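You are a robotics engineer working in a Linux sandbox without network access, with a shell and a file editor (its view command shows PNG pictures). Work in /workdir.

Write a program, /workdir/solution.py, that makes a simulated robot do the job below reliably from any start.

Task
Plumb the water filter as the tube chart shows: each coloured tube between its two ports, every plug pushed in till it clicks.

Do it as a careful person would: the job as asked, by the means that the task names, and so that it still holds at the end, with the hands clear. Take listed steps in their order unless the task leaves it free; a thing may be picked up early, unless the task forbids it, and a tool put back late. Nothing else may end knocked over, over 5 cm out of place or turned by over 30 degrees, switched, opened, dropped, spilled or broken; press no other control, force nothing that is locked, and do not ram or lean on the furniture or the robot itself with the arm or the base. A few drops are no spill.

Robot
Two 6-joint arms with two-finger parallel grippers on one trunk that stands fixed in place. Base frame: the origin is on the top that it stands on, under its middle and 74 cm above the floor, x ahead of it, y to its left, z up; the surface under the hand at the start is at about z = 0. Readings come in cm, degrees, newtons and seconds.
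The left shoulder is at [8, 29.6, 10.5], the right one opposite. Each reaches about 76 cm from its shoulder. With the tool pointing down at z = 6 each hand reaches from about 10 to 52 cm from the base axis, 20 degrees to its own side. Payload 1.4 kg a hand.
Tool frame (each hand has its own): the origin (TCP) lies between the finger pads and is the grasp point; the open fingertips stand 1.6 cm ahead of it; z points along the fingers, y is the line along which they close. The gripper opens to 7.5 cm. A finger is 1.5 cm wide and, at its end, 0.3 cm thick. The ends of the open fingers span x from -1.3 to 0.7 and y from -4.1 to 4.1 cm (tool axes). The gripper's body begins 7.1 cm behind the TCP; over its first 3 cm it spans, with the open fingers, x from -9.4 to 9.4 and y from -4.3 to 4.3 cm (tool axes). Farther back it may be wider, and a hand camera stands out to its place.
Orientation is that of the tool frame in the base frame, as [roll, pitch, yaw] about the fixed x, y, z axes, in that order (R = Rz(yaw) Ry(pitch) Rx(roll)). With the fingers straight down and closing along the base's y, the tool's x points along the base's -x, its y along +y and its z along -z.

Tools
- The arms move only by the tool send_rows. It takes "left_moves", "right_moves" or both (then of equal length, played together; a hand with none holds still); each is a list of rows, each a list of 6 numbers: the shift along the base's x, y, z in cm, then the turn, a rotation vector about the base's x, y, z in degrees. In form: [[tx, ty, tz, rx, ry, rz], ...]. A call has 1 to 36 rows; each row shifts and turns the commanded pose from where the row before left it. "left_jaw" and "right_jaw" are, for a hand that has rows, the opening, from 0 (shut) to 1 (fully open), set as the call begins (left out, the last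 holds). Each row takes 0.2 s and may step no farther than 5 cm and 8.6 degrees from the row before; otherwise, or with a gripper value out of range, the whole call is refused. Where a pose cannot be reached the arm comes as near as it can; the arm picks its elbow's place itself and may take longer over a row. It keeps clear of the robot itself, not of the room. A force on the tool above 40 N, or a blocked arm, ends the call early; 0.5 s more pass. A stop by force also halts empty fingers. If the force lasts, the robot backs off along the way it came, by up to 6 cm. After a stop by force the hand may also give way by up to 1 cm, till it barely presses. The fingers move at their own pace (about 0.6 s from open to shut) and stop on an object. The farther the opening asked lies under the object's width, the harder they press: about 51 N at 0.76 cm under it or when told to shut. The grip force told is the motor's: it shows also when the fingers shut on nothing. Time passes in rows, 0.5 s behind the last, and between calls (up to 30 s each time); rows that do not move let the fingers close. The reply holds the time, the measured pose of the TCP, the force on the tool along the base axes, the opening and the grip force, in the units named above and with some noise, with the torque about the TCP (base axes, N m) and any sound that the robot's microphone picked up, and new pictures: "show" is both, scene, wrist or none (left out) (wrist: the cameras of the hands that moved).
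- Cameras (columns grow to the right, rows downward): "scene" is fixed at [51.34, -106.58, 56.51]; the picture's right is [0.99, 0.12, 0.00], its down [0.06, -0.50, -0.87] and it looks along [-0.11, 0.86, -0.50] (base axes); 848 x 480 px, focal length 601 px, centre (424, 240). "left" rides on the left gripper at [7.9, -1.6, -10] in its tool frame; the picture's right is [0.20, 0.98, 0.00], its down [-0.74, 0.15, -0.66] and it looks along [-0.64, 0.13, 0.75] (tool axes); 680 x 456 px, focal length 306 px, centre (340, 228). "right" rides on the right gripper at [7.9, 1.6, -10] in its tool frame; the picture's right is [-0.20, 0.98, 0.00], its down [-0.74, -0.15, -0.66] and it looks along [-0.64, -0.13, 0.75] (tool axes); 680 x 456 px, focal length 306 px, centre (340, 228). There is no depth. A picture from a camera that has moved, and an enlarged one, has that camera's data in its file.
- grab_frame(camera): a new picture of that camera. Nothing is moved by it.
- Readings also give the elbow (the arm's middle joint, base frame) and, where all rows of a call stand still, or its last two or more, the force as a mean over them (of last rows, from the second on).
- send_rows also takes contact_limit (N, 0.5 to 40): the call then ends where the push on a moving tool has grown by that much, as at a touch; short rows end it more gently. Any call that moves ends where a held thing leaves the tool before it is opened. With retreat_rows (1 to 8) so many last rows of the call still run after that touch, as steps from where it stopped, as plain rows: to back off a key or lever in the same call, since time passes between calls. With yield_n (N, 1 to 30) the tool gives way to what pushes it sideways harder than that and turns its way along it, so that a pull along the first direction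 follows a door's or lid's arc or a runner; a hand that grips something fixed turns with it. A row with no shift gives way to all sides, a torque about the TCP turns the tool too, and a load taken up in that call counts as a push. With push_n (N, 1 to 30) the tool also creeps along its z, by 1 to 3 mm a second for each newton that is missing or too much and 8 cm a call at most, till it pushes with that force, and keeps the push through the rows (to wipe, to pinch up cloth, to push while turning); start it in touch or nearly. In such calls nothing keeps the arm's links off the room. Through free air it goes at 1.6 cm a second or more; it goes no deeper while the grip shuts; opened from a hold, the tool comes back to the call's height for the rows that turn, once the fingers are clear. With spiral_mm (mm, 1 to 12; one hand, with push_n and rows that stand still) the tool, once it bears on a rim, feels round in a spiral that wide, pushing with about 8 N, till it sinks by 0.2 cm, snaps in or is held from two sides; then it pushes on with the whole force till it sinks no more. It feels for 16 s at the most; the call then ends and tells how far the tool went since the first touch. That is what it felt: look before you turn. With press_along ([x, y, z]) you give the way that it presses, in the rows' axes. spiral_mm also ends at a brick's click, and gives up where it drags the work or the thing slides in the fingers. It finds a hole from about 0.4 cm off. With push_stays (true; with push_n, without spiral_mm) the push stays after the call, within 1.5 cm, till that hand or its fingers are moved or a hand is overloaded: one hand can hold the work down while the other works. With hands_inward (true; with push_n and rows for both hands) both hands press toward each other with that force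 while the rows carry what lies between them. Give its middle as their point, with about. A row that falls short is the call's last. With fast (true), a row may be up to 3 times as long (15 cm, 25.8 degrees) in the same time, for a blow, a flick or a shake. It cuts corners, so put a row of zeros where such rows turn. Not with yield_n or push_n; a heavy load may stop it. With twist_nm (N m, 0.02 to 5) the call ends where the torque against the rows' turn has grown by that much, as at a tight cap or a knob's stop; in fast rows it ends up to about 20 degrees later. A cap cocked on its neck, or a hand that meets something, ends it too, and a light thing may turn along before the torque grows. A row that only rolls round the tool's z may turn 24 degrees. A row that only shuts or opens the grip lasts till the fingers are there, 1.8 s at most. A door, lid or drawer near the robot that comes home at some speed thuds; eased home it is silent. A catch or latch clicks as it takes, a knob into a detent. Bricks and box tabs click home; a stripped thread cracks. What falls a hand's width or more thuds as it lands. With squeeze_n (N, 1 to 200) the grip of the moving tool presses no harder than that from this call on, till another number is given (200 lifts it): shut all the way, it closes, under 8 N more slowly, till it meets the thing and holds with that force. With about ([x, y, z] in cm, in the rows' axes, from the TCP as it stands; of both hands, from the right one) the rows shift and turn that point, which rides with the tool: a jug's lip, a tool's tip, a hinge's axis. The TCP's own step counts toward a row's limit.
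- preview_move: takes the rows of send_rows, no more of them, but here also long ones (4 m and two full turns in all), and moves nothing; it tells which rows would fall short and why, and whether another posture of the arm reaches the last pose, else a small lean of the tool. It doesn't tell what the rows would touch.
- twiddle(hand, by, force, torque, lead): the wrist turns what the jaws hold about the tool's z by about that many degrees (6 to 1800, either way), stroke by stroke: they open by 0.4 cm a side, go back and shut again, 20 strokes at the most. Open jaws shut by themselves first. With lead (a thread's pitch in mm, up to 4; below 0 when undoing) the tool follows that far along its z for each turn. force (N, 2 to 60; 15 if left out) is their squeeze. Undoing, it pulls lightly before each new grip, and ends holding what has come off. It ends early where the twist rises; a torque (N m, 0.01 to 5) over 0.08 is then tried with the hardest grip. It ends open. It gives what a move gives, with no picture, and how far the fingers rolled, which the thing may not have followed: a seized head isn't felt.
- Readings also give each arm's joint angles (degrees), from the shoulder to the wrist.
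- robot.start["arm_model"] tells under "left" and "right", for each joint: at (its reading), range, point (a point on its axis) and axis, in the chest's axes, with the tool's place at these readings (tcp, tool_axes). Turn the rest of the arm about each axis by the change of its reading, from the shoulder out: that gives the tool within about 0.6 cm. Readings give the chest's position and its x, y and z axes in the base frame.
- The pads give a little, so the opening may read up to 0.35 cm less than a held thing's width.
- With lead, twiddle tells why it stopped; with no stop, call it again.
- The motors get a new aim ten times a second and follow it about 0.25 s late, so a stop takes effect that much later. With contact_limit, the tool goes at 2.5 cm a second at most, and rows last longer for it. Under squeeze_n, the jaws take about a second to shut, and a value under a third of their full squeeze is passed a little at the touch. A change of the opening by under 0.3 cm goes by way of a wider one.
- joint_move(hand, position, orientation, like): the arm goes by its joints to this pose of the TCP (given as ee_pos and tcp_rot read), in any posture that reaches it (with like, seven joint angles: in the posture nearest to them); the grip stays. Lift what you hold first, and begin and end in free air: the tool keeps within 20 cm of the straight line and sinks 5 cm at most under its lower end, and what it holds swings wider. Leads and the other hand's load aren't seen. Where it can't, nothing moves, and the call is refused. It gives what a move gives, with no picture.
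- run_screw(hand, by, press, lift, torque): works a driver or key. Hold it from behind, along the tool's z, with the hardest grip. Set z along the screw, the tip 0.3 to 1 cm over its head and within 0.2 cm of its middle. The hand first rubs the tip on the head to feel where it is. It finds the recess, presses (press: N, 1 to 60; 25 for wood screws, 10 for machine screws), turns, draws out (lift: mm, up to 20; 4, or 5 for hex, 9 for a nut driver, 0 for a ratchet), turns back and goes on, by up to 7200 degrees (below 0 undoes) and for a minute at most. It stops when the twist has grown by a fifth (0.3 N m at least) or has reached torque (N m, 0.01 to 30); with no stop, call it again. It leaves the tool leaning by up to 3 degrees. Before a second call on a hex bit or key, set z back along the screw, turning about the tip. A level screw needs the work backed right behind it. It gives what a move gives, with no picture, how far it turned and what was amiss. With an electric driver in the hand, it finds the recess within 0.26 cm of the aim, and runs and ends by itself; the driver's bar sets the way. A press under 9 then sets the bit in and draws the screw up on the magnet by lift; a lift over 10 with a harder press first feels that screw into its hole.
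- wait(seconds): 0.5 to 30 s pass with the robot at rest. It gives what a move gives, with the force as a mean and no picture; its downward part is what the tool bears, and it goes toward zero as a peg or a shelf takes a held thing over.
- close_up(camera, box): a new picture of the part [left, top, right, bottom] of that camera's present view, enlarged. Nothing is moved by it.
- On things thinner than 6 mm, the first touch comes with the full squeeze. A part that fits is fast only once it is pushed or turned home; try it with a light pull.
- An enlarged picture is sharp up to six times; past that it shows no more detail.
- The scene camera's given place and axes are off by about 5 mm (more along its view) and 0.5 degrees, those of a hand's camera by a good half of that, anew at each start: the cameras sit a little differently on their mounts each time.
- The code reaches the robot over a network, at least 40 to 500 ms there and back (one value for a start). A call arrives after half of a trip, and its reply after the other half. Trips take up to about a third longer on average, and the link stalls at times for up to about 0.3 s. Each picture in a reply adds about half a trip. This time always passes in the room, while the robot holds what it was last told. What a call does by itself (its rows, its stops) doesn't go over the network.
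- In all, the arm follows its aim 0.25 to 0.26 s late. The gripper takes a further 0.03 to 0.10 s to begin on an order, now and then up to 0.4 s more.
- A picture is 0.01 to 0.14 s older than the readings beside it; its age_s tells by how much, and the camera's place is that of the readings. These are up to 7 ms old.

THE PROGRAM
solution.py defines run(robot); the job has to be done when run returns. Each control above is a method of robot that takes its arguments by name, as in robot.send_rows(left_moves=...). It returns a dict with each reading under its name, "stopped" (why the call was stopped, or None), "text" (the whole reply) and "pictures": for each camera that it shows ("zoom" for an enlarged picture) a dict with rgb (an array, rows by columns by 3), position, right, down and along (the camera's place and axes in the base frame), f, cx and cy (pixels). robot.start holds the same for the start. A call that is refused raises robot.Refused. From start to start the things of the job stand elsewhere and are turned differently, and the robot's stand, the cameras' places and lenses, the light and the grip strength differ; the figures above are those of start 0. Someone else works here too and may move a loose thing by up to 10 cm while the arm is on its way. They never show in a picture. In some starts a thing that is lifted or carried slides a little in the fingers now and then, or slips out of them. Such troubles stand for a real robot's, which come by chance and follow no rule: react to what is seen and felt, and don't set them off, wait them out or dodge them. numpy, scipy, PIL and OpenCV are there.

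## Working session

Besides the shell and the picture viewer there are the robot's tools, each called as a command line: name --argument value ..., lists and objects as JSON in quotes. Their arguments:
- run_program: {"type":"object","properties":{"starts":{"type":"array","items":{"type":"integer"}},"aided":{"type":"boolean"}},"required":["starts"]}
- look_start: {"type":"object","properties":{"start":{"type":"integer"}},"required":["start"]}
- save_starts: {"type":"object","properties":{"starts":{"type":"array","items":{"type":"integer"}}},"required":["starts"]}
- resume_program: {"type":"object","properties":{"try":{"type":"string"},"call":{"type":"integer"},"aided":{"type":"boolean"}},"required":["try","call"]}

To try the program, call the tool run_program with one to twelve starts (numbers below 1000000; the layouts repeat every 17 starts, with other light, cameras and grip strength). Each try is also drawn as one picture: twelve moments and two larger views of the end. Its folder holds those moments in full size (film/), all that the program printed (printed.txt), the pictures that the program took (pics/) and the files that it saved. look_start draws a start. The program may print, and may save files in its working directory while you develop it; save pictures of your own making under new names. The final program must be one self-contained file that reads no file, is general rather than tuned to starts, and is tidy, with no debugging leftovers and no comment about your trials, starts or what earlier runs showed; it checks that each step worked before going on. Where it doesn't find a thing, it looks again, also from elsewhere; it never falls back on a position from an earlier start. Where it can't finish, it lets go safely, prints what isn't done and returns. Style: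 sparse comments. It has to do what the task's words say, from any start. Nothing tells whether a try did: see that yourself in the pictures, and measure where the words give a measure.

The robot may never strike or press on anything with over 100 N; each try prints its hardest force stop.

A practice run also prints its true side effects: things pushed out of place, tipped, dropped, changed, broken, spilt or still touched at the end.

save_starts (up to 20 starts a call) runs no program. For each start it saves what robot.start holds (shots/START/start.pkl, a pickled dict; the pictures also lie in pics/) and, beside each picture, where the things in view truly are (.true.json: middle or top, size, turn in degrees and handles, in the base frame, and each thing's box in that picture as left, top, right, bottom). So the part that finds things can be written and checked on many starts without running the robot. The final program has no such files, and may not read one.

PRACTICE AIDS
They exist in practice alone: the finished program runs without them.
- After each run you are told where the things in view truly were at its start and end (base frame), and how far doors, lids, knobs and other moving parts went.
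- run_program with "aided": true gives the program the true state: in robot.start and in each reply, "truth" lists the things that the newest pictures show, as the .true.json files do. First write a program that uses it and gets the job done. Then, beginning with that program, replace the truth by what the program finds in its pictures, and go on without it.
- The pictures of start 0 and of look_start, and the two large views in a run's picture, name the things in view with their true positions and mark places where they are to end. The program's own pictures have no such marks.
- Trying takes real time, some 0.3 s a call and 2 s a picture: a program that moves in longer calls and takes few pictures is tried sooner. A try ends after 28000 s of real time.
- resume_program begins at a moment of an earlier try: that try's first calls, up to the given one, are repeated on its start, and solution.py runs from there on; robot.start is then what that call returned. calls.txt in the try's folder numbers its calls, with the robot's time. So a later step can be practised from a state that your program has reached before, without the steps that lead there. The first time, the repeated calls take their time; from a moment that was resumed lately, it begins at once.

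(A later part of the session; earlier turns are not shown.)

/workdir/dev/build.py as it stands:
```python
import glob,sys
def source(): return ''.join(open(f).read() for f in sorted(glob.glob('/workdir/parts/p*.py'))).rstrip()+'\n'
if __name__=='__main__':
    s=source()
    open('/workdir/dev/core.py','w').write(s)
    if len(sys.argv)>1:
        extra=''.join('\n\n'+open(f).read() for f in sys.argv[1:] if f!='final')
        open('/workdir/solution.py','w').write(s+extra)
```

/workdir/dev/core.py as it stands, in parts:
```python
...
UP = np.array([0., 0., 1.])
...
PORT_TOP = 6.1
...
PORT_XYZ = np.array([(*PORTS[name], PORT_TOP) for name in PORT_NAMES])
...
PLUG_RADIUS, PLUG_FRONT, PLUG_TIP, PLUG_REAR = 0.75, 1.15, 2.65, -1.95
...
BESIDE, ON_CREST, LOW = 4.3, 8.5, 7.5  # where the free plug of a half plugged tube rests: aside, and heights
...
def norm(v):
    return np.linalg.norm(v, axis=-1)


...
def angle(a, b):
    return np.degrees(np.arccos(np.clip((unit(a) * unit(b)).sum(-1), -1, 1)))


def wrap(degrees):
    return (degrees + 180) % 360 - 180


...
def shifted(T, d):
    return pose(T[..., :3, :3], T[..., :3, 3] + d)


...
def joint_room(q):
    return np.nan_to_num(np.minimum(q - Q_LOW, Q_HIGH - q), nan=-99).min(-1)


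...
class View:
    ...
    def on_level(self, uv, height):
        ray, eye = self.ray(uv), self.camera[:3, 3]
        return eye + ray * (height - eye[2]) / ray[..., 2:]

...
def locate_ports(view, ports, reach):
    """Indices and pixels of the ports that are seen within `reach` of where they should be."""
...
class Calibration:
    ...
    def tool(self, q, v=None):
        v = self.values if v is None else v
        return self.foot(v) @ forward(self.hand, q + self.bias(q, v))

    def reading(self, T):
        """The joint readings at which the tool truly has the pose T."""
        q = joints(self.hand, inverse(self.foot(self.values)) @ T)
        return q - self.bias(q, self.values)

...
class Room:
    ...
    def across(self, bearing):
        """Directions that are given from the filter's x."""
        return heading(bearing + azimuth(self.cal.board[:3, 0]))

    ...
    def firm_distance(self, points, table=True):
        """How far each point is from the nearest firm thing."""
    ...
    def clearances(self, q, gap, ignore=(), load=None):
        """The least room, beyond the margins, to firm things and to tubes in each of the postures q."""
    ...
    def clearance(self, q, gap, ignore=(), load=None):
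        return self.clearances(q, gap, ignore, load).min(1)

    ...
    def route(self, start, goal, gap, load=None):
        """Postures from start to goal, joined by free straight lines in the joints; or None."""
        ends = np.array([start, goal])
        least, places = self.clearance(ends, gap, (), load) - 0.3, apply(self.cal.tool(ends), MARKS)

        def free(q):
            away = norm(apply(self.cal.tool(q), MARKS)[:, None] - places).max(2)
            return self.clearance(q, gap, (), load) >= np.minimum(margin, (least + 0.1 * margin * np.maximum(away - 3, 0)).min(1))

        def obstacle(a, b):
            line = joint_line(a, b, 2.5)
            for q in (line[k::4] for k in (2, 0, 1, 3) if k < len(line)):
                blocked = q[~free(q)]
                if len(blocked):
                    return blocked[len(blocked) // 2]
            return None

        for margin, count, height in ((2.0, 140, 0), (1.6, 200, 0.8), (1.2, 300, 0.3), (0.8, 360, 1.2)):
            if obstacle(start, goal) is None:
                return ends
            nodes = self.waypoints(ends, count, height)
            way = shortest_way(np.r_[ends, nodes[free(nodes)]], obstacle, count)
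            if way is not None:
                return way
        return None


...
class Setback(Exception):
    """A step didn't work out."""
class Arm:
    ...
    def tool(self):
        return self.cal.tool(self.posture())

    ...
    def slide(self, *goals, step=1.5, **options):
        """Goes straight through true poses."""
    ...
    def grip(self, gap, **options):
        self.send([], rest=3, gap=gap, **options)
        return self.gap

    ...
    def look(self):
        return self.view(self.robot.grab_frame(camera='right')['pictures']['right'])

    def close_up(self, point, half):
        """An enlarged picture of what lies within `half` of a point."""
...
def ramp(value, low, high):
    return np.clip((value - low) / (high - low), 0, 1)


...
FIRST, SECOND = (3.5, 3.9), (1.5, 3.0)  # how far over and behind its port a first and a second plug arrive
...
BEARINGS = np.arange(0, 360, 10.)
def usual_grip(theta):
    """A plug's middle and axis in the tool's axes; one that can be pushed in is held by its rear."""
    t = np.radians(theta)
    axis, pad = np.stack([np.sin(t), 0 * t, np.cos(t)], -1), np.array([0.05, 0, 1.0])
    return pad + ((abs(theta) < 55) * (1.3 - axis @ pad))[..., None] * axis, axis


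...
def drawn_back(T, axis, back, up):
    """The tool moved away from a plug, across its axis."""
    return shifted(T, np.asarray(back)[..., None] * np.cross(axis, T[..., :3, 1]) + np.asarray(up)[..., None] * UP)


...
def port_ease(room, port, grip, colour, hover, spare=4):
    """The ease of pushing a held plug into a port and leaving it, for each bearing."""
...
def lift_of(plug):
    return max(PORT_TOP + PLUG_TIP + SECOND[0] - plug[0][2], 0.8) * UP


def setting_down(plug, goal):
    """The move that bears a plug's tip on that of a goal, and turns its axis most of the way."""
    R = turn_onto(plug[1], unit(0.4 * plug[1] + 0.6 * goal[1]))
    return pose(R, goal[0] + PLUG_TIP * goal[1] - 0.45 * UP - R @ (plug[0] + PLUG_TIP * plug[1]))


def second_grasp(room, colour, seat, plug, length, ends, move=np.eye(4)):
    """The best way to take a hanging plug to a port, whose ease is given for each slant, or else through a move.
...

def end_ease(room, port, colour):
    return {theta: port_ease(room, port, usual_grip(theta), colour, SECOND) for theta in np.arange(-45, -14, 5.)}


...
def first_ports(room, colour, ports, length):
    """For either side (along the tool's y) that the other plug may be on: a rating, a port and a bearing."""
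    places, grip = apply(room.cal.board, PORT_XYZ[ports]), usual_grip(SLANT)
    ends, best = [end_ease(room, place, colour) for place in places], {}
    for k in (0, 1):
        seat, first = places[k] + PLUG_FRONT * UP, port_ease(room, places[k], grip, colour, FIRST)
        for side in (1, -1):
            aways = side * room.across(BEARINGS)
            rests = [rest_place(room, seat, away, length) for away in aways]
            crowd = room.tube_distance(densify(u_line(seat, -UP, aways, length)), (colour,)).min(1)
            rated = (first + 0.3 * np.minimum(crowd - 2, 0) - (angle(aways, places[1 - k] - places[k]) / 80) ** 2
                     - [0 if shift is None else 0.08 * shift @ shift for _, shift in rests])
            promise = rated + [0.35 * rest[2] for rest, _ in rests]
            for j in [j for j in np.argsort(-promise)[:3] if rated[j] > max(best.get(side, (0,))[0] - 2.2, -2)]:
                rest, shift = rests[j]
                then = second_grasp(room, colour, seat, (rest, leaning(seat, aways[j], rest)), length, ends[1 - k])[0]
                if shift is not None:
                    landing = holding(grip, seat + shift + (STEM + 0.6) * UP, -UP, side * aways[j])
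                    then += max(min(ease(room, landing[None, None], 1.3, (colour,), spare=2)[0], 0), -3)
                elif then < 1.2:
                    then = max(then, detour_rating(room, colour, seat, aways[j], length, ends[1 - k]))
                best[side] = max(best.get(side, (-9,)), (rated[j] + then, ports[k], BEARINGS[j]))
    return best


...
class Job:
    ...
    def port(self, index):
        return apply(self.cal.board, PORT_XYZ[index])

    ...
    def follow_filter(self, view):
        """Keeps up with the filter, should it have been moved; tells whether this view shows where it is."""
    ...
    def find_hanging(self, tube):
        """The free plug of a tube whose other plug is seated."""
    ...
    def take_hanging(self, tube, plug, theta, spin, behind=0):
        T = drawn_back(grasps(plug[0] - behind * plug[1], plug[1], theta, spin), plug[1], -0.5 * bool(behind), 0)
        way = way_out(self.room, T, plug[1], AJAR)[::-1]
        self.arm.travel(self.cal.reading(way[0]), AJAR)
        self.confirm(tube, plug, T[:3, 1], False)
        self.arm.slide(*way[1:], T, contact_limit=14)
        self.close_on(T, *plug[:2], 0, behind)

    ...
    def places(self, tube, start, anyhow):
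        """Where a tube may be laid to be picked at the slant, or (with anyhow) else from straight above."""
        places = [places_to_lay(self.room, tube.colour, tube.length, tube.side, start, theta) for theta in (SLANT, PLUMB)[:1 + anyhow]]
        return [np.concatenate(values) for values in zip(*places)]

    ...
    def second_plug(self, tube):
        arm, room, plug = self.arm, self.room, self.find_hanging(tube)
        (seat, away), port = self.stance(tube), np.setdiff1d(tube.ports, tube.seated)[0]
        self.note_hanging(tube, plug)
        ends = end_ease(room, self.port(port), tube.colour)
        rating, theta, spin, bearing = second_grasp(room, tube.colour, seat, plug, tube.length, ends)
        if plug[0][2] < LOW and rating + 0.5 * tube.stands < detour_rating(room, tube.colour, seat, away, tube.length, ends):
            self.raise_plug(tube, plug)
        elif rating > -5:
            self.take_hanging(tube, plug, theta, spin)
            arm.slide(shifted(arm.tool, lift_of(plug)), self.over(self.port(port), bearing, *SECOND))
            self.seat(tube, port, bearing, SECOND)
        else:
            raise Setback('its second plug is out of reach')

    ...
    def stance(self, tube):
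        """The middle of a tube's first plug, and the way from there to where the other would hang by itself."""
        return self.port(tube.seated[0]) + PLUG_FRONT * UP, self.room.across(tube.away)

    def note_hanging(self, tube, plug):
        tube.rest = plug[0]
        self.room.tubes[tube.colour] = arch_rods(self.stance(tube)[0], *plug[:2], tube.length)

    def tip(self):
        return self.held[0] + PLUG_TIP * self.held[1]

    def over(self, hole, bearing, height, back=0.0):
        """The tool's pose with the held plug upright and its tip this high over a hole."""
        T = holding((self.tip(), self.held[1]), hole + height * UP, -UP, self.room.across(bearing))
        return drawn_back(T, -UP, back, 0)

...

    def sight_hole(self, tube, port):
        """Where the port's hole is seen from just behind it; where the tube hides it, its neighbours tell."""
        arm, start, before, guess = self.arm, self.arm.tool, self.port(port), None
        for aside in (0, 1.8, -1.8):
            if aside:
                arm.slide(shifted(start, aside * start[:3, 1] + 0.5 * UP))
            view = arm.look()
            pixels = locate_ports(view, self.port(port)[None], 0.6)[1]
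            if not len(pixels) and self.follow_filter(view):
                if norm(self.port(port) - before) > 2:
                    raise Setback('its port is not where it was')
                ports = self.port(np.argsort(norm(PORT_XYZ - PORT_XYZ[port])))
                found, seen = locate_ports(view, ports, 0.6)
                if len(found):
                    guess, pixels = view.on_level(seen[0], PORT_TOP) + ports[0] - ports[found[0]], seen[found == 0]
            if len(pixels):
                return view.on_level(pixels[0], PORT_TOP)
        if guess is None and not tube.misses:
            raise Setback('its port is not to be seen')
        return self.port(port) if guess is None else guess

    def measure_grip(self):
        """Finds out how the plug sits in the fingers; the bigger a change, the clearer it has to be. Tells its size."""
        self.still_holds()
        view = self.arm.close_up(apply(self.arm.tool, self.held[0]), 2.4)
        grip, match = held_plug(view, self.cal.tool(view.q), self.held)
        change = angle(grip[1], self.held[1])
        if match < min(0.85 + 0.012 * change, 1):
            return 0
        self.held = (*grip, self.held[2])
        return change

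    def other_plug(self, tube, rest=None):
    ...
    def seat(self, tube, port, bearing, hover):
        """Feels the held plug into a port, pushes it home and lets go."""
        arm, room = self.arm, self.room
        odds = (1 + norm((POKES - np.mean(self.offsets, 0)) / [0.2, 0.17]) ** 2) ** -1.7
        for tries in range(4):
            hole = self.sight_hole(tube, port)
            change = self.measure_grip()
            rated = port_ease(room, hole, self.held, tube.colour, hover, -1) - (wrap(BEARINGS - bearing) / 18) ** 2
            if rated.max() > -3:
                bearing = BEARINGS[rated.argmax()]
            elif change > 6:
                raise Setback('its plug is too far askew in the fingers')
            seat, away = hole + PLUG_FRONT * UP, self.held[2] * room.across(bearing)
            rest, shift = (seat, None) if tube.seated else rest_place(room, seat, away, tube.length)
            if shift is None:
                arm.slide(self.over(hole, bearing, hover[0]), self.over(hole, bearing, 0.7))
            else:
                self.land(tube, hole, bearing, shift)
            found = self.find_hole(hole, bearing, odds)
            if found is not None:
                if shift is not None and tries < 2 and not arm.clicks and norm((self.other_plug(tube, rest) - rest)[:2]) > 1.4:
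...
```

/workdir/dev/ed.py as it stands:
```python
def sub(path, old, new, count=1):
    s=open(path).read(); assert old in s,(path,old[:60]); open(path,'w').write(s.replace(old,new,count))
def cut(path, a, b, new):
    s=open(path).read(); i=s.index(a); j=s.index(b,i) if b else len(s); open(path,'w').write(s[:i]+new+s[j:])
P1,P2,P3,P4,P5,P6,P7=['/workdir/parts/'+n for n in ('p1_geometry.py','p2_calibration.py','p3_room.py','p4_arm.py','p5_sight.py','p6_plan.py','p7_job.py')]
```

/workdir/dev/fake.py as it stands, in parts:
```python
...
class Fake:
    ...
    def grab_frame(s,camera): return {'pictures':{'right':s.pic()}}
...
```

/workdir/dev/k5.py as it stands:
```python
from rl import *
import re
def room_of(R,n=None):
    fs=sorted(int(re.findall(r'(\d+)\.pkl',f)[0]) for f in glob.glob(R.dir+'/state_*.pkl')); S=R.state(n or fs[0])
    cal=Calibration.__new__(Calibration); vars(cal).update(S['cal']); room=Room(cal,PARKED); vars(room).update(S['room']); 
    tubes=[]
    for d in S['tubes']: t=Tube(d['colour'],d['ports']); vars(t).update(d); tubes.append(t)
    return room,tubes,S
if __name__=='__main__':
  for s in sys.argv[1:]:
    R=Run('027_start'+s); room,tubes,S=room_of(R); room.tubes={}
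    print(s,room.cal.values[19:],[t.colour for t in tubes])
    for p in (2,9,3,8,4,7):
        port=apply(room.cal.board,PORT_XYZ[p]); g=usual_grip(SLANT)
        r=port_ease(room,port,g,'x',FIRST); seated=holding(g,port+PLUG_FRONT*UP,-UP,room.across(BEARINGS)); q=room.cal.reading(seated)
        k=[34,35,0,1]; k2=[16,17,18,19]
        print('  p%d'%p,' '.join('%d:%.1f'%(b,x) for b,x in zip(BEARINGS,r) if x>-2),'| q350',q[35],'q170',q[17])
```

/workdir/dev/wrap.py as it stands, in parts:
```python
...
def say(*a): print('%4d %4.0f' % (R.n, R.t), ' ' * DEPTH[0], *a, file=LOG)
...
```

```bash
cd /workdir/dev; export OMP_NUM_THREADS=1 OPENBLAS_NUM_THREADS=1; cat > e3.py <<'E'
from ed import *
sub(P3,'''            return self.clearance(q, gap, (), load) >= np.minimum(margin, (least + 0.1 * margin * np.maximum(away - 3, 0)).min(1))
''','''            firm, soft = self.clearances(q, gap, (), load).T
            wanted = np.minimum(margin, (least + 0.1 * margin * np.maximum(away - 3, 0)).min(1))
            return np.minimum(firm, soft + brush * (away.min(1) < 22)) >= wanted
''')
sub(P3,"for margin, count, height in ((2.0, 140, 0), (1.6, 200, 0.8), (1.2, 300, 0.3), (0.8, 360, 1.2)):","for margin, count, height, brush in ((2.0, 140, 0, 0), (1.6, 200, 0.8, 0), (1.0, 300, 0.3, 1.5), (0.8, 360, 1, 4)):")
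sub(P3,'''joined by free straight lines in the joints; or None."""''','''joined by free straight lines in the joints; or None.

        Where there is no other way, a tube may be brushed near the two ends.
        """''')
E
python3 e3.py; python3 build.py; python3 r4.py | head -16
```

```text
[116.49 -24.31 121.8   67.58  81.62 -36.84] [-38.83 -19.13 115.4   65.86  92.96   0.38] [ 0.73 -0.27  5.43  6.24]
[[116.49 -24.31 121.8   67.58  81.62 -36.84]
 [132.02 -40.49 129.73  79.25  85.18  10.77]
 [135.   -38.48 109.18  83.   107.1   61.72]
 [ 72.6  -29.22  71.22  83.    98.71  20.29]
 [  2.1  -34.18  78.18  83.   113.73   1.64]
 [-38.83 -19.13 115.4   65.86  92.96   0.38]] 16.484033823013306
[ 0.56 -2.9 ]
[119.39 -23.04 119.45  70.94  84.   -36.3 ] [-62.68 -17.94 114.13  72.21  87.45 -32.96] [1.41 6.28 6.81 4.86]
[[119.39 -23.04 119.45  70.94  84.   -36.3 ]
 [110.21 -32.6   86.27  83.    83.74 -93.41]
 [  6.58 -37.13  87.37  83.   111.11 -95.41]
 [-62.68 -17.94 114.13  72.21  87.45 -32.96]] 18.757076501846313
[ 1.27 -1.34]
[ 56.5   25.34  71.72  79.16  86.11 104.34] [-36.96  11.62  88.59  81.86  92.4    2.56] [8.13 6.69 6.   4.61]
[[ 56.5   25.34  71.72  79.16  86.11 104.34]
```

```bash
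cd /workdir/dev; export OMP_NUM_THREADS=1 OPENBLAS_NUM_THREADS=1; cat > e4.py <<'E'
from ed import *
sub(P6,'''def end_ease(room, port, colour):
    return {theta: port_ease(room, port, usual_grip(theta), colour, SECOND) for theta in np.arange(-45, -14, 5.)}
''','''def end_ease(room, port, other, colour):
    """The ease of a second port for each slant; a long tube from a port behind the hand would bend round its body."""
    behind = ramp(angle(room.across(BEARINGS - 90), (other - port) * [1, 1, 0]), 70, 40) * (norm(other - port) > 10)
    return {theta: port_ease(room, port, usual_grip(theta), colour, SECOND) - behind * (4.8 + theta / 10)
            for theta in np.arange(-45, -14, 5.)}
''')
sub(P6,"ends, best = [end_ease(room, place, colour) for place in places], {}","ends, best = [end_ease(room, *pair, colour) for pair in (places, places[::-1])], {}")
sub(P7,"ends = end_ease(room, self.port(port), tube.colour)","ends = end_ease(room, self.port(port), seat, tube.colour)")
sub(P6,'''def setting_down(''','''def way_up(room, T, plug):
    """Poses that lift a hanging plug. From a low one the hand first draws its camera out of the tube's loop."""
    for back in (3.5, 2.5, 1.5) if plug[0][2] < LOW else ():
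        for rise in (0.4, 1.4, 2.4):
            way = drawn_back(T, plug[1], back * np.array([0.5, 1, 1]), [0.6 * rise, rise, max(lift_of(plug)[2], rise)])
            q, spine = room.cal.reading(way), way[:, None, :3, 3] - T[:3, 3] + plug[0] + np.array([[0.8], [2.3]]) * plug[1]
            free = min(room.clearances(q, 1.3)[:, 0].min(), (room.firm_distance(spine) - [PLUG_RADIUS, 0.35]).min())
            if free > 0 and joint_room(q).min() > 2:
                return way[1:]
    return [shifted(T, lift_of(plug))]


def setting_down(''')
sub(P7,"arm.slide(shifted(arm.tool, lift_of(plug)), self.over(self.port(port), bearing, *SECOND))","arm.slide(*way_up(room, arm.tool, plug), self.over(self.port(port), bearing, *SECOND))")
cut(P7,"    def sight_hole(","    def measure_grip(",'''    def sight_hole(self, tube, port):
        """Where the port's hole is seen from just behind it; where the tube hides it, its neighbours tell."""
        arm, before, guess = self.arm, self.port(port), None
        asides = shifted(arm.tool, np.array([[2.4], [-2.6], [3.8], [-4]]) * arm.tool[:3, 1] + 0.7 * UP)
        q = self.cal.reading(asides)
        free = (joint_room(q) > 0) & (self.room.clearances(q, arm.gap, [tube.colour]) > [0, -1]).all(1)
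        for T in [None, *asides[free][:3]]:
            if T is not None:
                arm.slide(T)
            view = arm.look()
            pixels = locate_ports(view, self.port(port)[None], 0.6)[1]
            if not len(pixels) and self.follow_filter(view):
                if norm(self.port(port) - before) > 2:
                    raise Setback('its port is not where it was')
                ports = self.port(np.argsort(norm(PORT_XYZ - PORT_XYZ[port])))
                found, seen = locate_ports(view, ports, 0.6)
                if len(found):
                    guess, pixels = view.on_level(seen[0], PORT_TOP) + ports[0] - ports[found[0]], seen[found == 0]
            if len(pixels):
                return view.on_level(pixels[0], PORT_TOP)
        return self.port(port) if guess is None else guess

''')
sub(P7,'''        """Finds out how the plug sits in the fingers; the bigger a change, the clearer it has to be. Tells its size."""''','''        """Finds out how the plug sits in the fingers; the bigger a change, the clearer it has to be."""''')
sub(P7,'''        change = angle(grip[1], self.held[1])
        if match < min(0.85 + 0.012 * change, 1):
            return 0
        self.held = (*grip, self.held[2])
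        return change
''','''        if match > min(0.85 + 0.012 * angle(grip[1], self.held[1]), 1):
            self.held = (*grip, self.held[2])

    def best_bearing(self, tube, hole, bearing, hover):
        """Suits the bearing to the plug's seat in the fingers; where none suits, the plug may go in a little aslant."""
        planned = self.held[1]
        self.measure_grip()
        rated = port_ease(self.room, hole, self.held, tube.colour, hover, -1) - (wrap(BEARINGS - bearing) / 18) ** 2
        if rated.max() > -3:
            return BEARINGS[rated.argmax()]
        if angle(self.held[1], planned) > 10:
            raise Setback('its plug is too far askew in the fingers')
        self.held = (self.tip() - PLUG_TIP * planned, planned, self.held[2])
        return bearing
''')
cut(P7,"            change = self.measure_grip()\n","            seat, away = hole + PLUG_FRONT","            bearing = self.best_bearing(tube, hole, bearing, hover)\n")
E
python3 e4.py; python3 build.py wrap.py; cat > x67.py <<'E'
t=[t for t in job.tubes if t.colour=='black'][0]
arm=job.arm
wu=way_up
def shot(): arm.robot.close_up(camera='scene',box=[200,100,560,304])
import builtins
def second(tube):
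    plug=job.find_hanging(tube); room=job.room
    (seat, away), port = job.stance(tube), np.setdiff1d(tube.ports, tube.seated)[0]
    job.note_hanging(tube, plug)
    ends = end_ease(room, job.port(port), seat, tube.colour)
    rating, theta, spin, bearing = second_grasp(room, tube.colour, seat, plug, tube.length, ends)
    job.take_hanging(tube, plug, theta, spin); arm.robot.grab_frame(camera='scene')
    way=wu(room,arm.tool,plug); say('way',[T[:3,3]-arm.tool[:3,3] for T in way])
    if MODE: way=[shifted(arm.tool,lift_of(plug))]
    for T in way: arm.slide(T); arm.robot.grab_frame(camera='scene'); arm.look()
    arm.slide(job.over(job.port(port), bearing, *SECOND)); arm.robot.grab_frame(camera='scene')
    job.seat(tube, port, bearing, SECOND)
MODE=0
second(t)
E
echo '{"67":{"try":"031_start67","call":343,"exec":"x67.py"}}' > resume.json
```

```text
(no output)
```

resume_program --try "031_start67" --call 343 --aided true

```text
start 67: the program ran to its end; ended at 872 s after 37 calls; force stops 0; side effects: none; picture: runs/032_start67/film.png
truly, at the start (base frame, cm): red tube middle [34.3, -63.3, 0.4]; red tube plug middle [35.6, -54.0, 0.8], turned -20.0 degrees; red tube plug middle [40.3, -56.2, 0.8], turned 152.0 degrees; orange tube middle [46.9, 10.8, 0.4]; orange tube plug middle [46.3, 0.8, 0.8], turned -179.0 degrees; orange tube plug middle [51.4, 1.8, 0.8], turned 22.0 degrees; yellow tube middle [21.7, -65.0, 0.4]; yellow tube plug middle [17.2, -55.9, 0.8], turned 16.0 degrees; yellow tube plug middle [22.3, -54.9, 0.8], turned -173.0 degrees; green tube middle [27.0, 13.0, 0.4]; green tube plug middle [23.5, 3.4, 0.8], turned 169.0 degrees; green tube plug middle [28.6, 3.0, 0.8], turned 1.0 degrees; blue tube middle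 [40.7, 7.2, 0.5]; blue tube plug middle [37.1, 0.8, 0.8], turned 168.0 degrees; blue tube plug middle [42.3, 0.1, 0.8], turned -4.0 degrees; black tube middle [50.4, -66.2, 0.4]
truly, at the end (base frame, cm): red tube middle [35.5, -13.7, 15.3]; red tube plug middle [42.4, -16.7, 6.9], turned 86.0 degrees; red tube plug middle [28.5, -11.3, 6.9], turned 93.0 degrees; orange tube middle [30.8, -22.8, 14.3]; orange tube plug middle [25.6, -18.2, 7.0], turned -106.0 degrees; orange tube plug middle [34.1, -27.6, 3.3], turned -124.0 degrees; yellow tube middle [35.0, -27.5, 15.7]; yellow tube plug middle [43.6, -30.6, 6.9], turned 74.0 degrees; yellow tube plug middle [26.2, -25.1, 6.9], turned 76.0 degrees; green tube middle [20.4, 3.5, 0.4]; green tube plug middle [29.8, -0.9, 0.8], turned -107.0 degrees; green tube plug middle [30.6, 5.5, 0.8], turned 101.0 degrees; blue tube middle [40.7, 7.2, 0.5]; blue tube plug middle [37.1, 0.8, 0.8], turned 168.0 degrees; blue tube plug middle [42.3, 0.1, 0.8], turned -4.0 degrees; black tube middle [36.4, -41.3, 15.8]
Not done: the blue tube is not plugged into PURE and TAP
time 871 calls 380 cpu 11 real 1414 mem 227
```

```bash
cd /workdir; cat runs/032_start67/log.txt | cut -c1-200; ls runs/032_start67/pics | tail -30; cat runs/032_start67/printed.txt; head -5 runs/032_start67/calls.txt | cut -c1-200
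```

```text
 343    0  > find_hanging (black)
 344  802   < travel ([-51.26  25.77  93.57  53.87  54.18  87.27]) = None err [ 0.29  0.85 -0.5   0.52 -0.62 -0.16] 
 345  802   < follow_filter  = True [ 34.27 -28.74   4.67] 
 346  806   < travel ([-43.99   5.75 109.62  43.5   56.73  28.23]) = None err [-0.93 -0.07 -0.09 -0.12 -0.86 -0.04] 
 347  806   < follow_filter  = False [ 34.27 -28.74   4.67] 
 347  806   < hanging_plug  = ([ 41.18 -42.58   5.25] [ 0.14 -0.22 -0.96] 0.40)  [1.5s]
 348  817   < travel ([ -6.32  33.42  62.93  70.51 114.61  51.32]) = None err [-0.01  0.02 -0.67  0.25 -0.13 -0.45] [0.5s]
 349  817   < follow_filter  = False [ 34.27 -28.74   4.67] 
 349  817   < hanging_plug  = ([ 41.55 -42.49   5.18] [ 0.18 -0.2  -0.96] 0.51)  [2.9s]
 349  817  < find_hanging  = ([ 41.55 -42.49   5.18] [ 0.18 -0.2  -0.96] 0.51)  [5.9s]
 349  817  second_grasp (1.22 -45.00 70.00 300.00)
 349  817  > take_hanging (black ([ 41.55 -42.49   5.18] [ 0.18 -0.2  -0.96] 0.51) -45.00 70.00)
 350  830   < travel ([-48.39  26.56  96.82  58.66  48.14  62.95] 3.00) = None err [-0.26  0.08 -0.47  0.44  0.37 -0.65] [0.7s]
 351  830   confirm ([ 41.32 -42.31   5.11] [ 0.18 -0.2  -0.96] [0.38]) from ([ 41.55 -42.49   5.18] [ 0.18 -0.2  -0.96]) 
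 355  837   < settle  = None err [-0.21 -0.08 -0.12] rot [-0.67  0.81 -0.04] 
 356  839   < grip (0.00) = 1.34  
 357  839  way [array([-1.61, -3.09,  0.73]), array([-1.61, -3.09,  5.41])]
 365  848  > seat (black 4 300.00 (1.50 3.00))
 366  848    < follow_filter  = True [ 34.27 -28.74   4.67] 
 368  851    < follow_filter  = False [ 34.27 -28.74   4.67] 
 370  853   < sight_hole (black 4) = [ 26.46 -38.29   6.1 ] off [-0.06  0.04  0.  ] [0.5s]
 371  853   < held_plug  = (([-0.58  0.    2.01] [-0.69  0.    0.72]) 0.88) from [-0.76  0.    1.14] th -44.6 -> -43.7  [0.7s]
 374  859   < settle  = None err [ 0.03  0.01 -0.01] rot [0.27 0.21 0.16] 
 375  862   < depth = 1.15 f -0.44 s 0.08 F [2.61, -0.39, 4.61] T [0.1, -0.07, 0.0] w 1.34
 376  864       !  ['heard: snap'] F [3.6, -1.0, 18.6] at [25.89, -39.93, 8.5]
 376  864    < depth = 2.31 f -0.66 s 0.20 F [3.77, 0.27, 19.52] T [0.06, -0.04, 0.01] w 1.34
 377  866    < depth = 1.78 f -0.18 s -0.01 F [2.04, -0.38, -7.1] T [-0.04, 0.14, 0.04] w 1.34
 378  867   < push_home  = True [-0.12  0.  ] 
 379  869   < grip (3.00) = 3.04  
388_right.json
388_right.png
390_right.json
390_right.png
393_right.json
393_right.png
395_right.json
395_right.png
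401_scene.json
401_scene.png
403_scene.json
403_scene.png
404_right.json
404_right.png
406_scene.json
406_scene.png
407_right.json
407_right.png
409_scene.json
409_scene.png
410_right.json
410_right.png
412_right.json
412_right.png
414_right.json
414_right.png
415_zoom.json
415_zoom.png
Not done: the blue tube is not plugged into PURE and TAP
time 871 calls 380 cpu 11 real 1414 mem 227
1 3.9 s send_rows
2 7.5 s send_rows
3 12.9 s send_rows
4 13.1 s grab_frame
5 15.9 s send_rows
```

View /workdir/runs/032_start67/film.png

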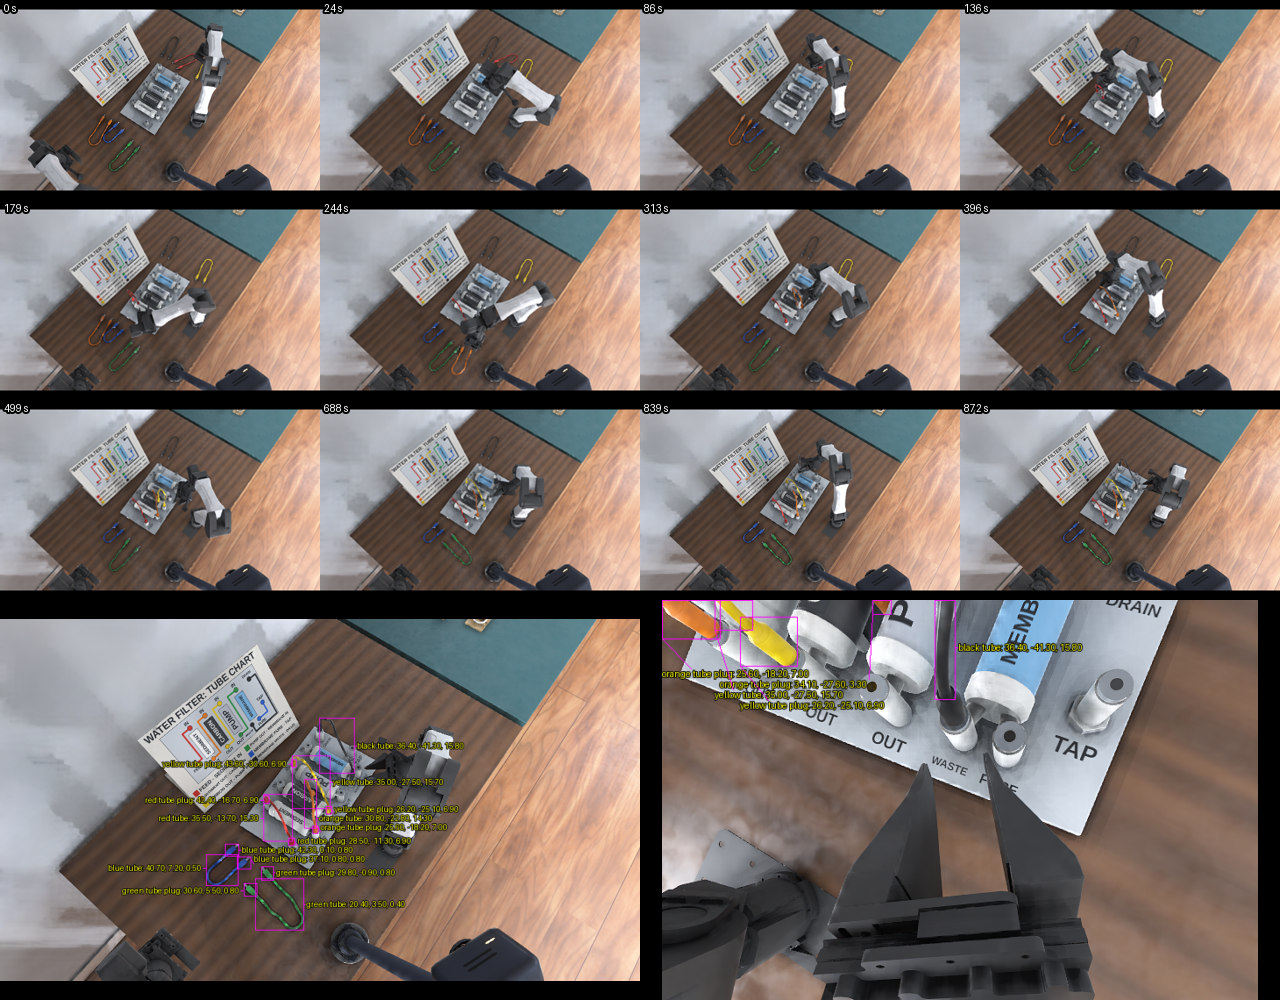

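```bash
cd /workdir; rm -f dev/resume.json; ls dev parts runs | head -200; wc -l parts/*.py; cat dev/wrap.py; cat dev/build.py
```

```text
dev:
__pycache__
a1.py
a2.py
a3.py
build.py
c1.py
c2.py
c3.py
c4.py
c5.py
c6.py
c7.py
cal12.pkl
cals.pkl
core.py
e1.py
e10a.py
e2.py
e3.py
e4.py
e_ctx8a.py
e_ctx8b.py
e_ctx8c.py
ed.py
f1.py
f2.py
f3.py
fake.py
g1.py
g2.py
g3.py
g4.py
g5.py
g6.py
g7.py
g8.py
grip.pkl
h1.py
h10.py
h11.py
h2.py
h3.py
h4.py
h5.py
h6.py
h7.py
h8.py
h9.py
k1.py
k2.py
k3.pkl
k3.py
k4.py
k5.py
k6.py
kin.py
lg.sh
m1.py
m2.py
m3.py
m4.py
m5.py
mont.py
n0.py
n1.py
n2.py
near.py
ov.py
ov2.py
parts_v1
parts_v2
parts_v3
plan.json
pm.py
pv.py
r0.pkl
r0.py
r1.py
r2.py
r3.py
r4.pkl
r4.py
r5.py
rl.py
rows.py
s1.py
sg.sh
t1.py
t2.py
t3.py
t4.py
t5.py
truth.py
views.pkl
vis0.py
viz.py
world.pkl
wrap.py
x1.py
x67.py
x_cam.py
x_land.py
x_stand.py
xl.py

parts:
p1_geometry.py
p2_calibration.py
p3_room.py
p4_arm.py
p5_sight.py
p6_plan.py
p7_job.py

runs:
002_start12
003_start12
004_start16
005_start16
006_start12
007_start0
007_start1
007_start9
008_start10
008_start11
008_start12
008_start13
008_start2
008_start3
008_start5
008_start6
009_start2
010_start2
011_start2
012_start2
013_start2
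014_start2
015_start2
016_start2
017_start2
018_start2
019_start2
020_start2
021_start2
022_start2
022_start5
022_start6
022_start9
023_start0
023_start13
023_start2
023_start5
023_start6
023_start9
024_start11
024_start13
024_start2
024_start3
024_start5
024_start6
026_start17
026_start19
026_start22
026_start23
026_start26
026_start30
027_start34
027_start35
027_start36
027_start38
027_start40
027_start41
027_start42
027_start43
027_start48
027_start50
028_start36
029_start50
030_start35
031_start51
031_start52
031_start55
031_start57
031_start58
031_start59
031_start60
031_start61
031_start62
031_start65
031_start66
031_start67
032_start67
   197 parts/p1_geometry.py
   282 parts/p2_calibration.py
   219 parts/p3_room.py
   165 parts/p4_arm.py
   333 parts/p5_sight.py
   369 parts/p6_plan.py
   550 parts/p7_job.py
  2115 total
# ---- development wrapper ----
import pickle, time, os, json, traceback, functools
np.set_printoptions(precision=2, suppress=True, linewidth=220)
LOG = open('log.txt', 'w', buffering=1)
class Rec:
    def __init__(s, rb, n=0): s.rb, s.start, s.n, s.Refused, s.t, s.truth, s.keep = rb, rb.start, n, rb.Refused, 0, None, []
    def __getattr__(s, name):
        def f(**k):
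            s.n += 1; r = getattr(s.rb, name)(**k); s.t = r.get('time', s.t); s.truth = r.get('truth', s.truth) if r.get('pictures') else s.truth
            extra = [l[:150] for l in r.get('text', '').split('\n') if not l.startswith(('left_', 'right_', 'chest', 'time', 'right joints', 'left joints', 'stops so far', 'stopped in'))]
            if name == 'send_rows':
                rows = k.get('right_moves', k.get('left_moves'))
                s.keep.append((s.n, k, {a: b for a, b in r.items() if a not in ('pictures', 'truth')}))
                if extra or r['stopped']: say('   !', (r['stopped'] or '')[:110], extra, 'F', r['right_wrist_force'], 'at', r['right_ee_pos'])
            return r
        return f
R = None; DEPTH = [0]; DATA = []
T0 = time.time(); LIMIT = dict(setbacks=12, time=2100)
class Abort(Exception): pass
def say(*a): print('%4d %4.0f' % (R.n, R.t), ' ' * DEPTH[0], *a, file=LOG)
def short(v):
    if isinstance(v, Tube): return v.colour
    if isinstance(v, (View, Room)): return '.'
    if isinstance(v, np.ndarray): return str(v[:3, 3] if v.shape == (4, 4) else v) if v.size <= 16 else 'arr%s' % (v.shape,)
    if isinstance(v, (list, tuple)): return '(' + ' '.join(short(k) for k in v[:6]) + ')'
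    if isinstance(v, dict): return '{' + ' '.join('%s:%s' % (a, short(b)) for a, b in list(v.items())[:2]) + '}'
    if isinstance(v, (float, np.floating)): return '%.2f' % v
    return str(v)[:20]
def spy(owner, name, args=True, after=None):
    f = getattr(owner, name) if isinstance(owner, type) else owner[name]
    @functools.wraps(f)
    def g(*a, **k):
        t = time.process_time()
        if args == 'pre': say('>', name, short(a[1:]))
        DEPTH[0] += 1
        try: r = f(*a, **k)
        except Setback as e: DEPTH[0] -= 1; say('x', name, e); raise
        DEPTH[0] -= 1
        t = time.process_time() - t
        if args != 'pre' or r is not None or after: say('<', name, short(a[1:]) if args is True else '', '=', short(r) if name != 'pick_options' else '', after(a, r) if after else '', '[%.1fs]' % t if t > .5 else '')
        return r
    setattr(owner, name, g) if isinstance(owner, type) else owner.__setitem__(name, g)
def true_plugs(colour):
    T = R.truth
    if T is None: return ''
    T = T['things'] if isinstance(T, dict) else T
    return ' '.join('%s y%.0f t%s' % (t['centre'], t['yaw'], t.get('tilt')) for t in T if t['name'] == colour + ' tube plug')
def keep_view(a, r):
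    v = copy.copy(r); v.rgb = v.hidden = None; DATA.append(('view', R.n, v, JOB.cal.tool(r.q), r.hidden.any(), R.truth)); r.n = R.n
    return ''
def note(kind):
    def f(a, r):
        shots = a[0] if isinstance(a[0], list) else [(a[0], None)]
        DATA.append((kind, R.n, [(getattr(v, 'n', None), v.camera) for v, _ in shots], CUR[0], [k for k in a[1:] if not isinstance(k, Room)], r, R.truth)); return true_plugs(CUR[0])
    return f
CUR = ['-']; SETBACKS = [0]; HOLE = [None]
def install():
    cv2.setNumThreads(1)
    G = globals()
    for n in ('find_free', 'find_raised', 'find_hanging', 'land', 'take', 'take_hanging', 'lay_down', 'seat', 'stand', 'raise_plug', 'let_go', 'inspect', 'lift'): spy(Job, n, 'pre')
    spy(Job, 'push_home', False, lambda a, r: np.mean(a[0].offsets, 0)); spy(Job, 'other_plug')
    def where(j):
        d = apply(j.arm.tool, j.tip()) - HOLE[0]; y = j.arm.tool[:3, 1]
        return 'f %.2f s %.2f F %s T %s w %s' % (d @ np.cross(UP, y), d @ y, j.arm.state.get('right_mean force'), j.arm.state['right_torque'], j.arm.gap)
    dp = Job.depth
    def depth(s):
        r = dp(s)
        if r > -0.55: say('< depth = %.2f' % r, where(s))
        return r
    Job.depth = depth
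    def hole(a, r): HOLE[0] = r; return 'off %s' % (r - a[0].port(a[2]))
    spy(Job, 'sight_hole', True, hole); spy(Job, 'follow_filter', False, lambda a, r: a[0].cal.values[19:])
    spy(Arm, 'settle', False, lambda a, r: 'err %s rot %s' % (apply(a[0].tool, a[2] if len(a) > 2 else [0, 0, 0]) - apply(a[1], a[2] if len(a) > 2 else [0, 0, 0]), turn_vector(a[0].tool[:3, :3] @ a[1][:3, :3].T)))
    spy(Arm, 'grip'); spy(Arm, 'travel', True, lambda a, r: 'err %s' % (a[0].posture() - a[1]))
    f = Arm.view
    def view(s, p): r = f(s, p); keep_view(None, r); return r
    Arm.view = view
    sg = G['second_grasp']
    def second(*a):
        r = sg(*a)
        if len(a[3]) == 3 or len(a) > 6: say('second_grasp', short(r))
        return r
    G['second_grasp'] = second
    for n in ('lying_plugs', 'raised_plugs', 'hanging_plug'): spy(G, n, False, note(n))
    spy(G, 'held_plug', False, lambda a, r: 'from %s th %.1f -> %.1f ' % (a[2][0], slant_of(a[2]), slant_of(r[0])) + note('held_plug')(a, r))
    spy(G, 'pick_options', False, lambda a, r: [(round(float(o[0]), 2), int(o[1]), int(o[3]), int(o[4]), int(o[5])) for o in r[:5]]); spy(G, 'lay_way', False) if 0 else None
    for n in ('first_ports', 'read_chart', 'plumbing_order'): spy(G, n, False)
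    spy(G, 'calibrate', False, lambda a, r: a[0].values)
    ff = G['fit_plug']
    def fp(*a, **k):
        r = ff(*a, **k)
        if len(a) == 5: say('confirm', short(r), 'from', short(a[1:3]), true_plugs(CUR[0])); note('confirm')(a, r)
        return r
    G['fit_plug'] = fp
    lg = Job.let_go
    def let_go(s, tube): SETBACKS[0] += 1; return lg(s, tube)
    Job.let_go = let_go
    st = Job.step
    def step(s, tube):
        CUR[0] = tube.colour; say('== step', tube.colour, tube.seated, 'cpu %.0f real %.0f' % (time.process_time(), time.time() - T0))
        if SETBACKS[0] >= LIMIT['setbacks'] or R.t > LIMIT['time']: raise Abort
        rb, state = s.arm.robot, s.arm.state; s.arm.robot = None
        pickle.dump(_plain(s, rb), open('state_%d.pkl' % R.n, 'wb')); s.arm.robot = rb
        st(s, tube)
    Job.step = step
def _plain(j, rb):
    return dict(white=j.white, offsets=j.offsets, tubes=[vars(t) for t in j.tubes], cal=vars(j.cal), room={k: v for k, v in vars(j.room).items() if k not in ('cal', 'robot')}, start={k: v for k, v in rb.start.items()})
_run = run; _Job = Job.__init__; JOB = None
def run(robot):
    global R
    resume = json.load(open('/workdir/dev/resume.json')).get(os.getcwd().split('start')[-1].split('_')[0]) if os.path.exists('/workdir/dev/resume.json') else None
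    R = Rec(robot, resume['call'] if resume else 0); install()
    def init(s, rb):
        global JOB
        JOB = s
        if not resume:
            _Job(s, rb); me = json.load(open('/workdir/dev/plan.json')).get(os.getcwd().split('start')[-1], {})
            if me.get('order'):
                sv = s.survey
                def survey(): sv(); s.tubes = [t for c in me['order'] for t in s.tubes if t.colour == c]
                s.survey = survey
            if me.get('exec'): s.plumb = lambda: exec(open('/workdir/dev/' + me['exec']).read(), dict(globals(), job=s))
            return
        S = pickle.load(open('/workdir/runs/%s/state_%d.pkl' % (resume['try'], resume['call']), 'rb')); now = rb.start; rb.start = S['start']; _Job(s, rb)
        s.arm.state = now if 'right_ee_pos' in now else rb.wait(seconds=.5)
        s.white = S['white']; s.offsets = S.get('offsets', s.offsets); vars(s.cal).update(S['cal']); vars(s.room).update(S['room']); s.room.plugged = {p for t in S['tubes'] for p in t['seated']}
        for d in S['tubes']: t = Tube(d['colour'], d['ports']); vars(t).update(d); t.plan = None; s.tubes.append(t)
        s.survey = lambda: None
        if resume.get('exec'): s.plumb = lambda: exec(open('/workdir/dev/' + resume['exec']).read(), dict(globals(), job=s))
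        if resume.get('only'): s.plumb = lambda: [s.step(t) for t in s.tubes if t.colour in resume['only'] for _ in range(resume.get('steps', 6)) if len(t.seated) < 2]
    Job.__init__ = init
    try: _run(R)
    except Abort: print('aborted')
    except Exception: traceback.print_exc(file=LOG); print(traceback.format_exc()[-600:])
    finally:
        for d in DATA:
            if d[0] == 'view': d[2].__class__ = type('V', (), {}); 
        pickle.dump(dict(data=[(d[0], d[1], vars(d[2]), *d[3:]) if d[0] == 'view' else d for d in DATA], rows=R.keep, white=JOB.white, values=JOB.cal.values), open('data.pkl', 'wb'))
        import resource; print('time %.0f calls %d cpu %.0f real %.0f mem %d' % (R.t, R.n, time.process_time(), time.time() - T0, resource.getrusage(0).ru_maxrss / 1000))
import glob,sys
def source(): return ''.join(open(f).read() for f in sorted(glob.glob('/workdir/parts/p*.py'))).rstrip()+'\n'
if __name__=='__main__':
    s=source()
    open('/workdir/dev/core.py','w').write(s)
    if len(sys.argv)>1:
        extra=''.join('\n\n'+open(f).read() for f in sys.argv[1:] if f!='final')
        open('/workdir/solution.py','w').write(s+extra)
```

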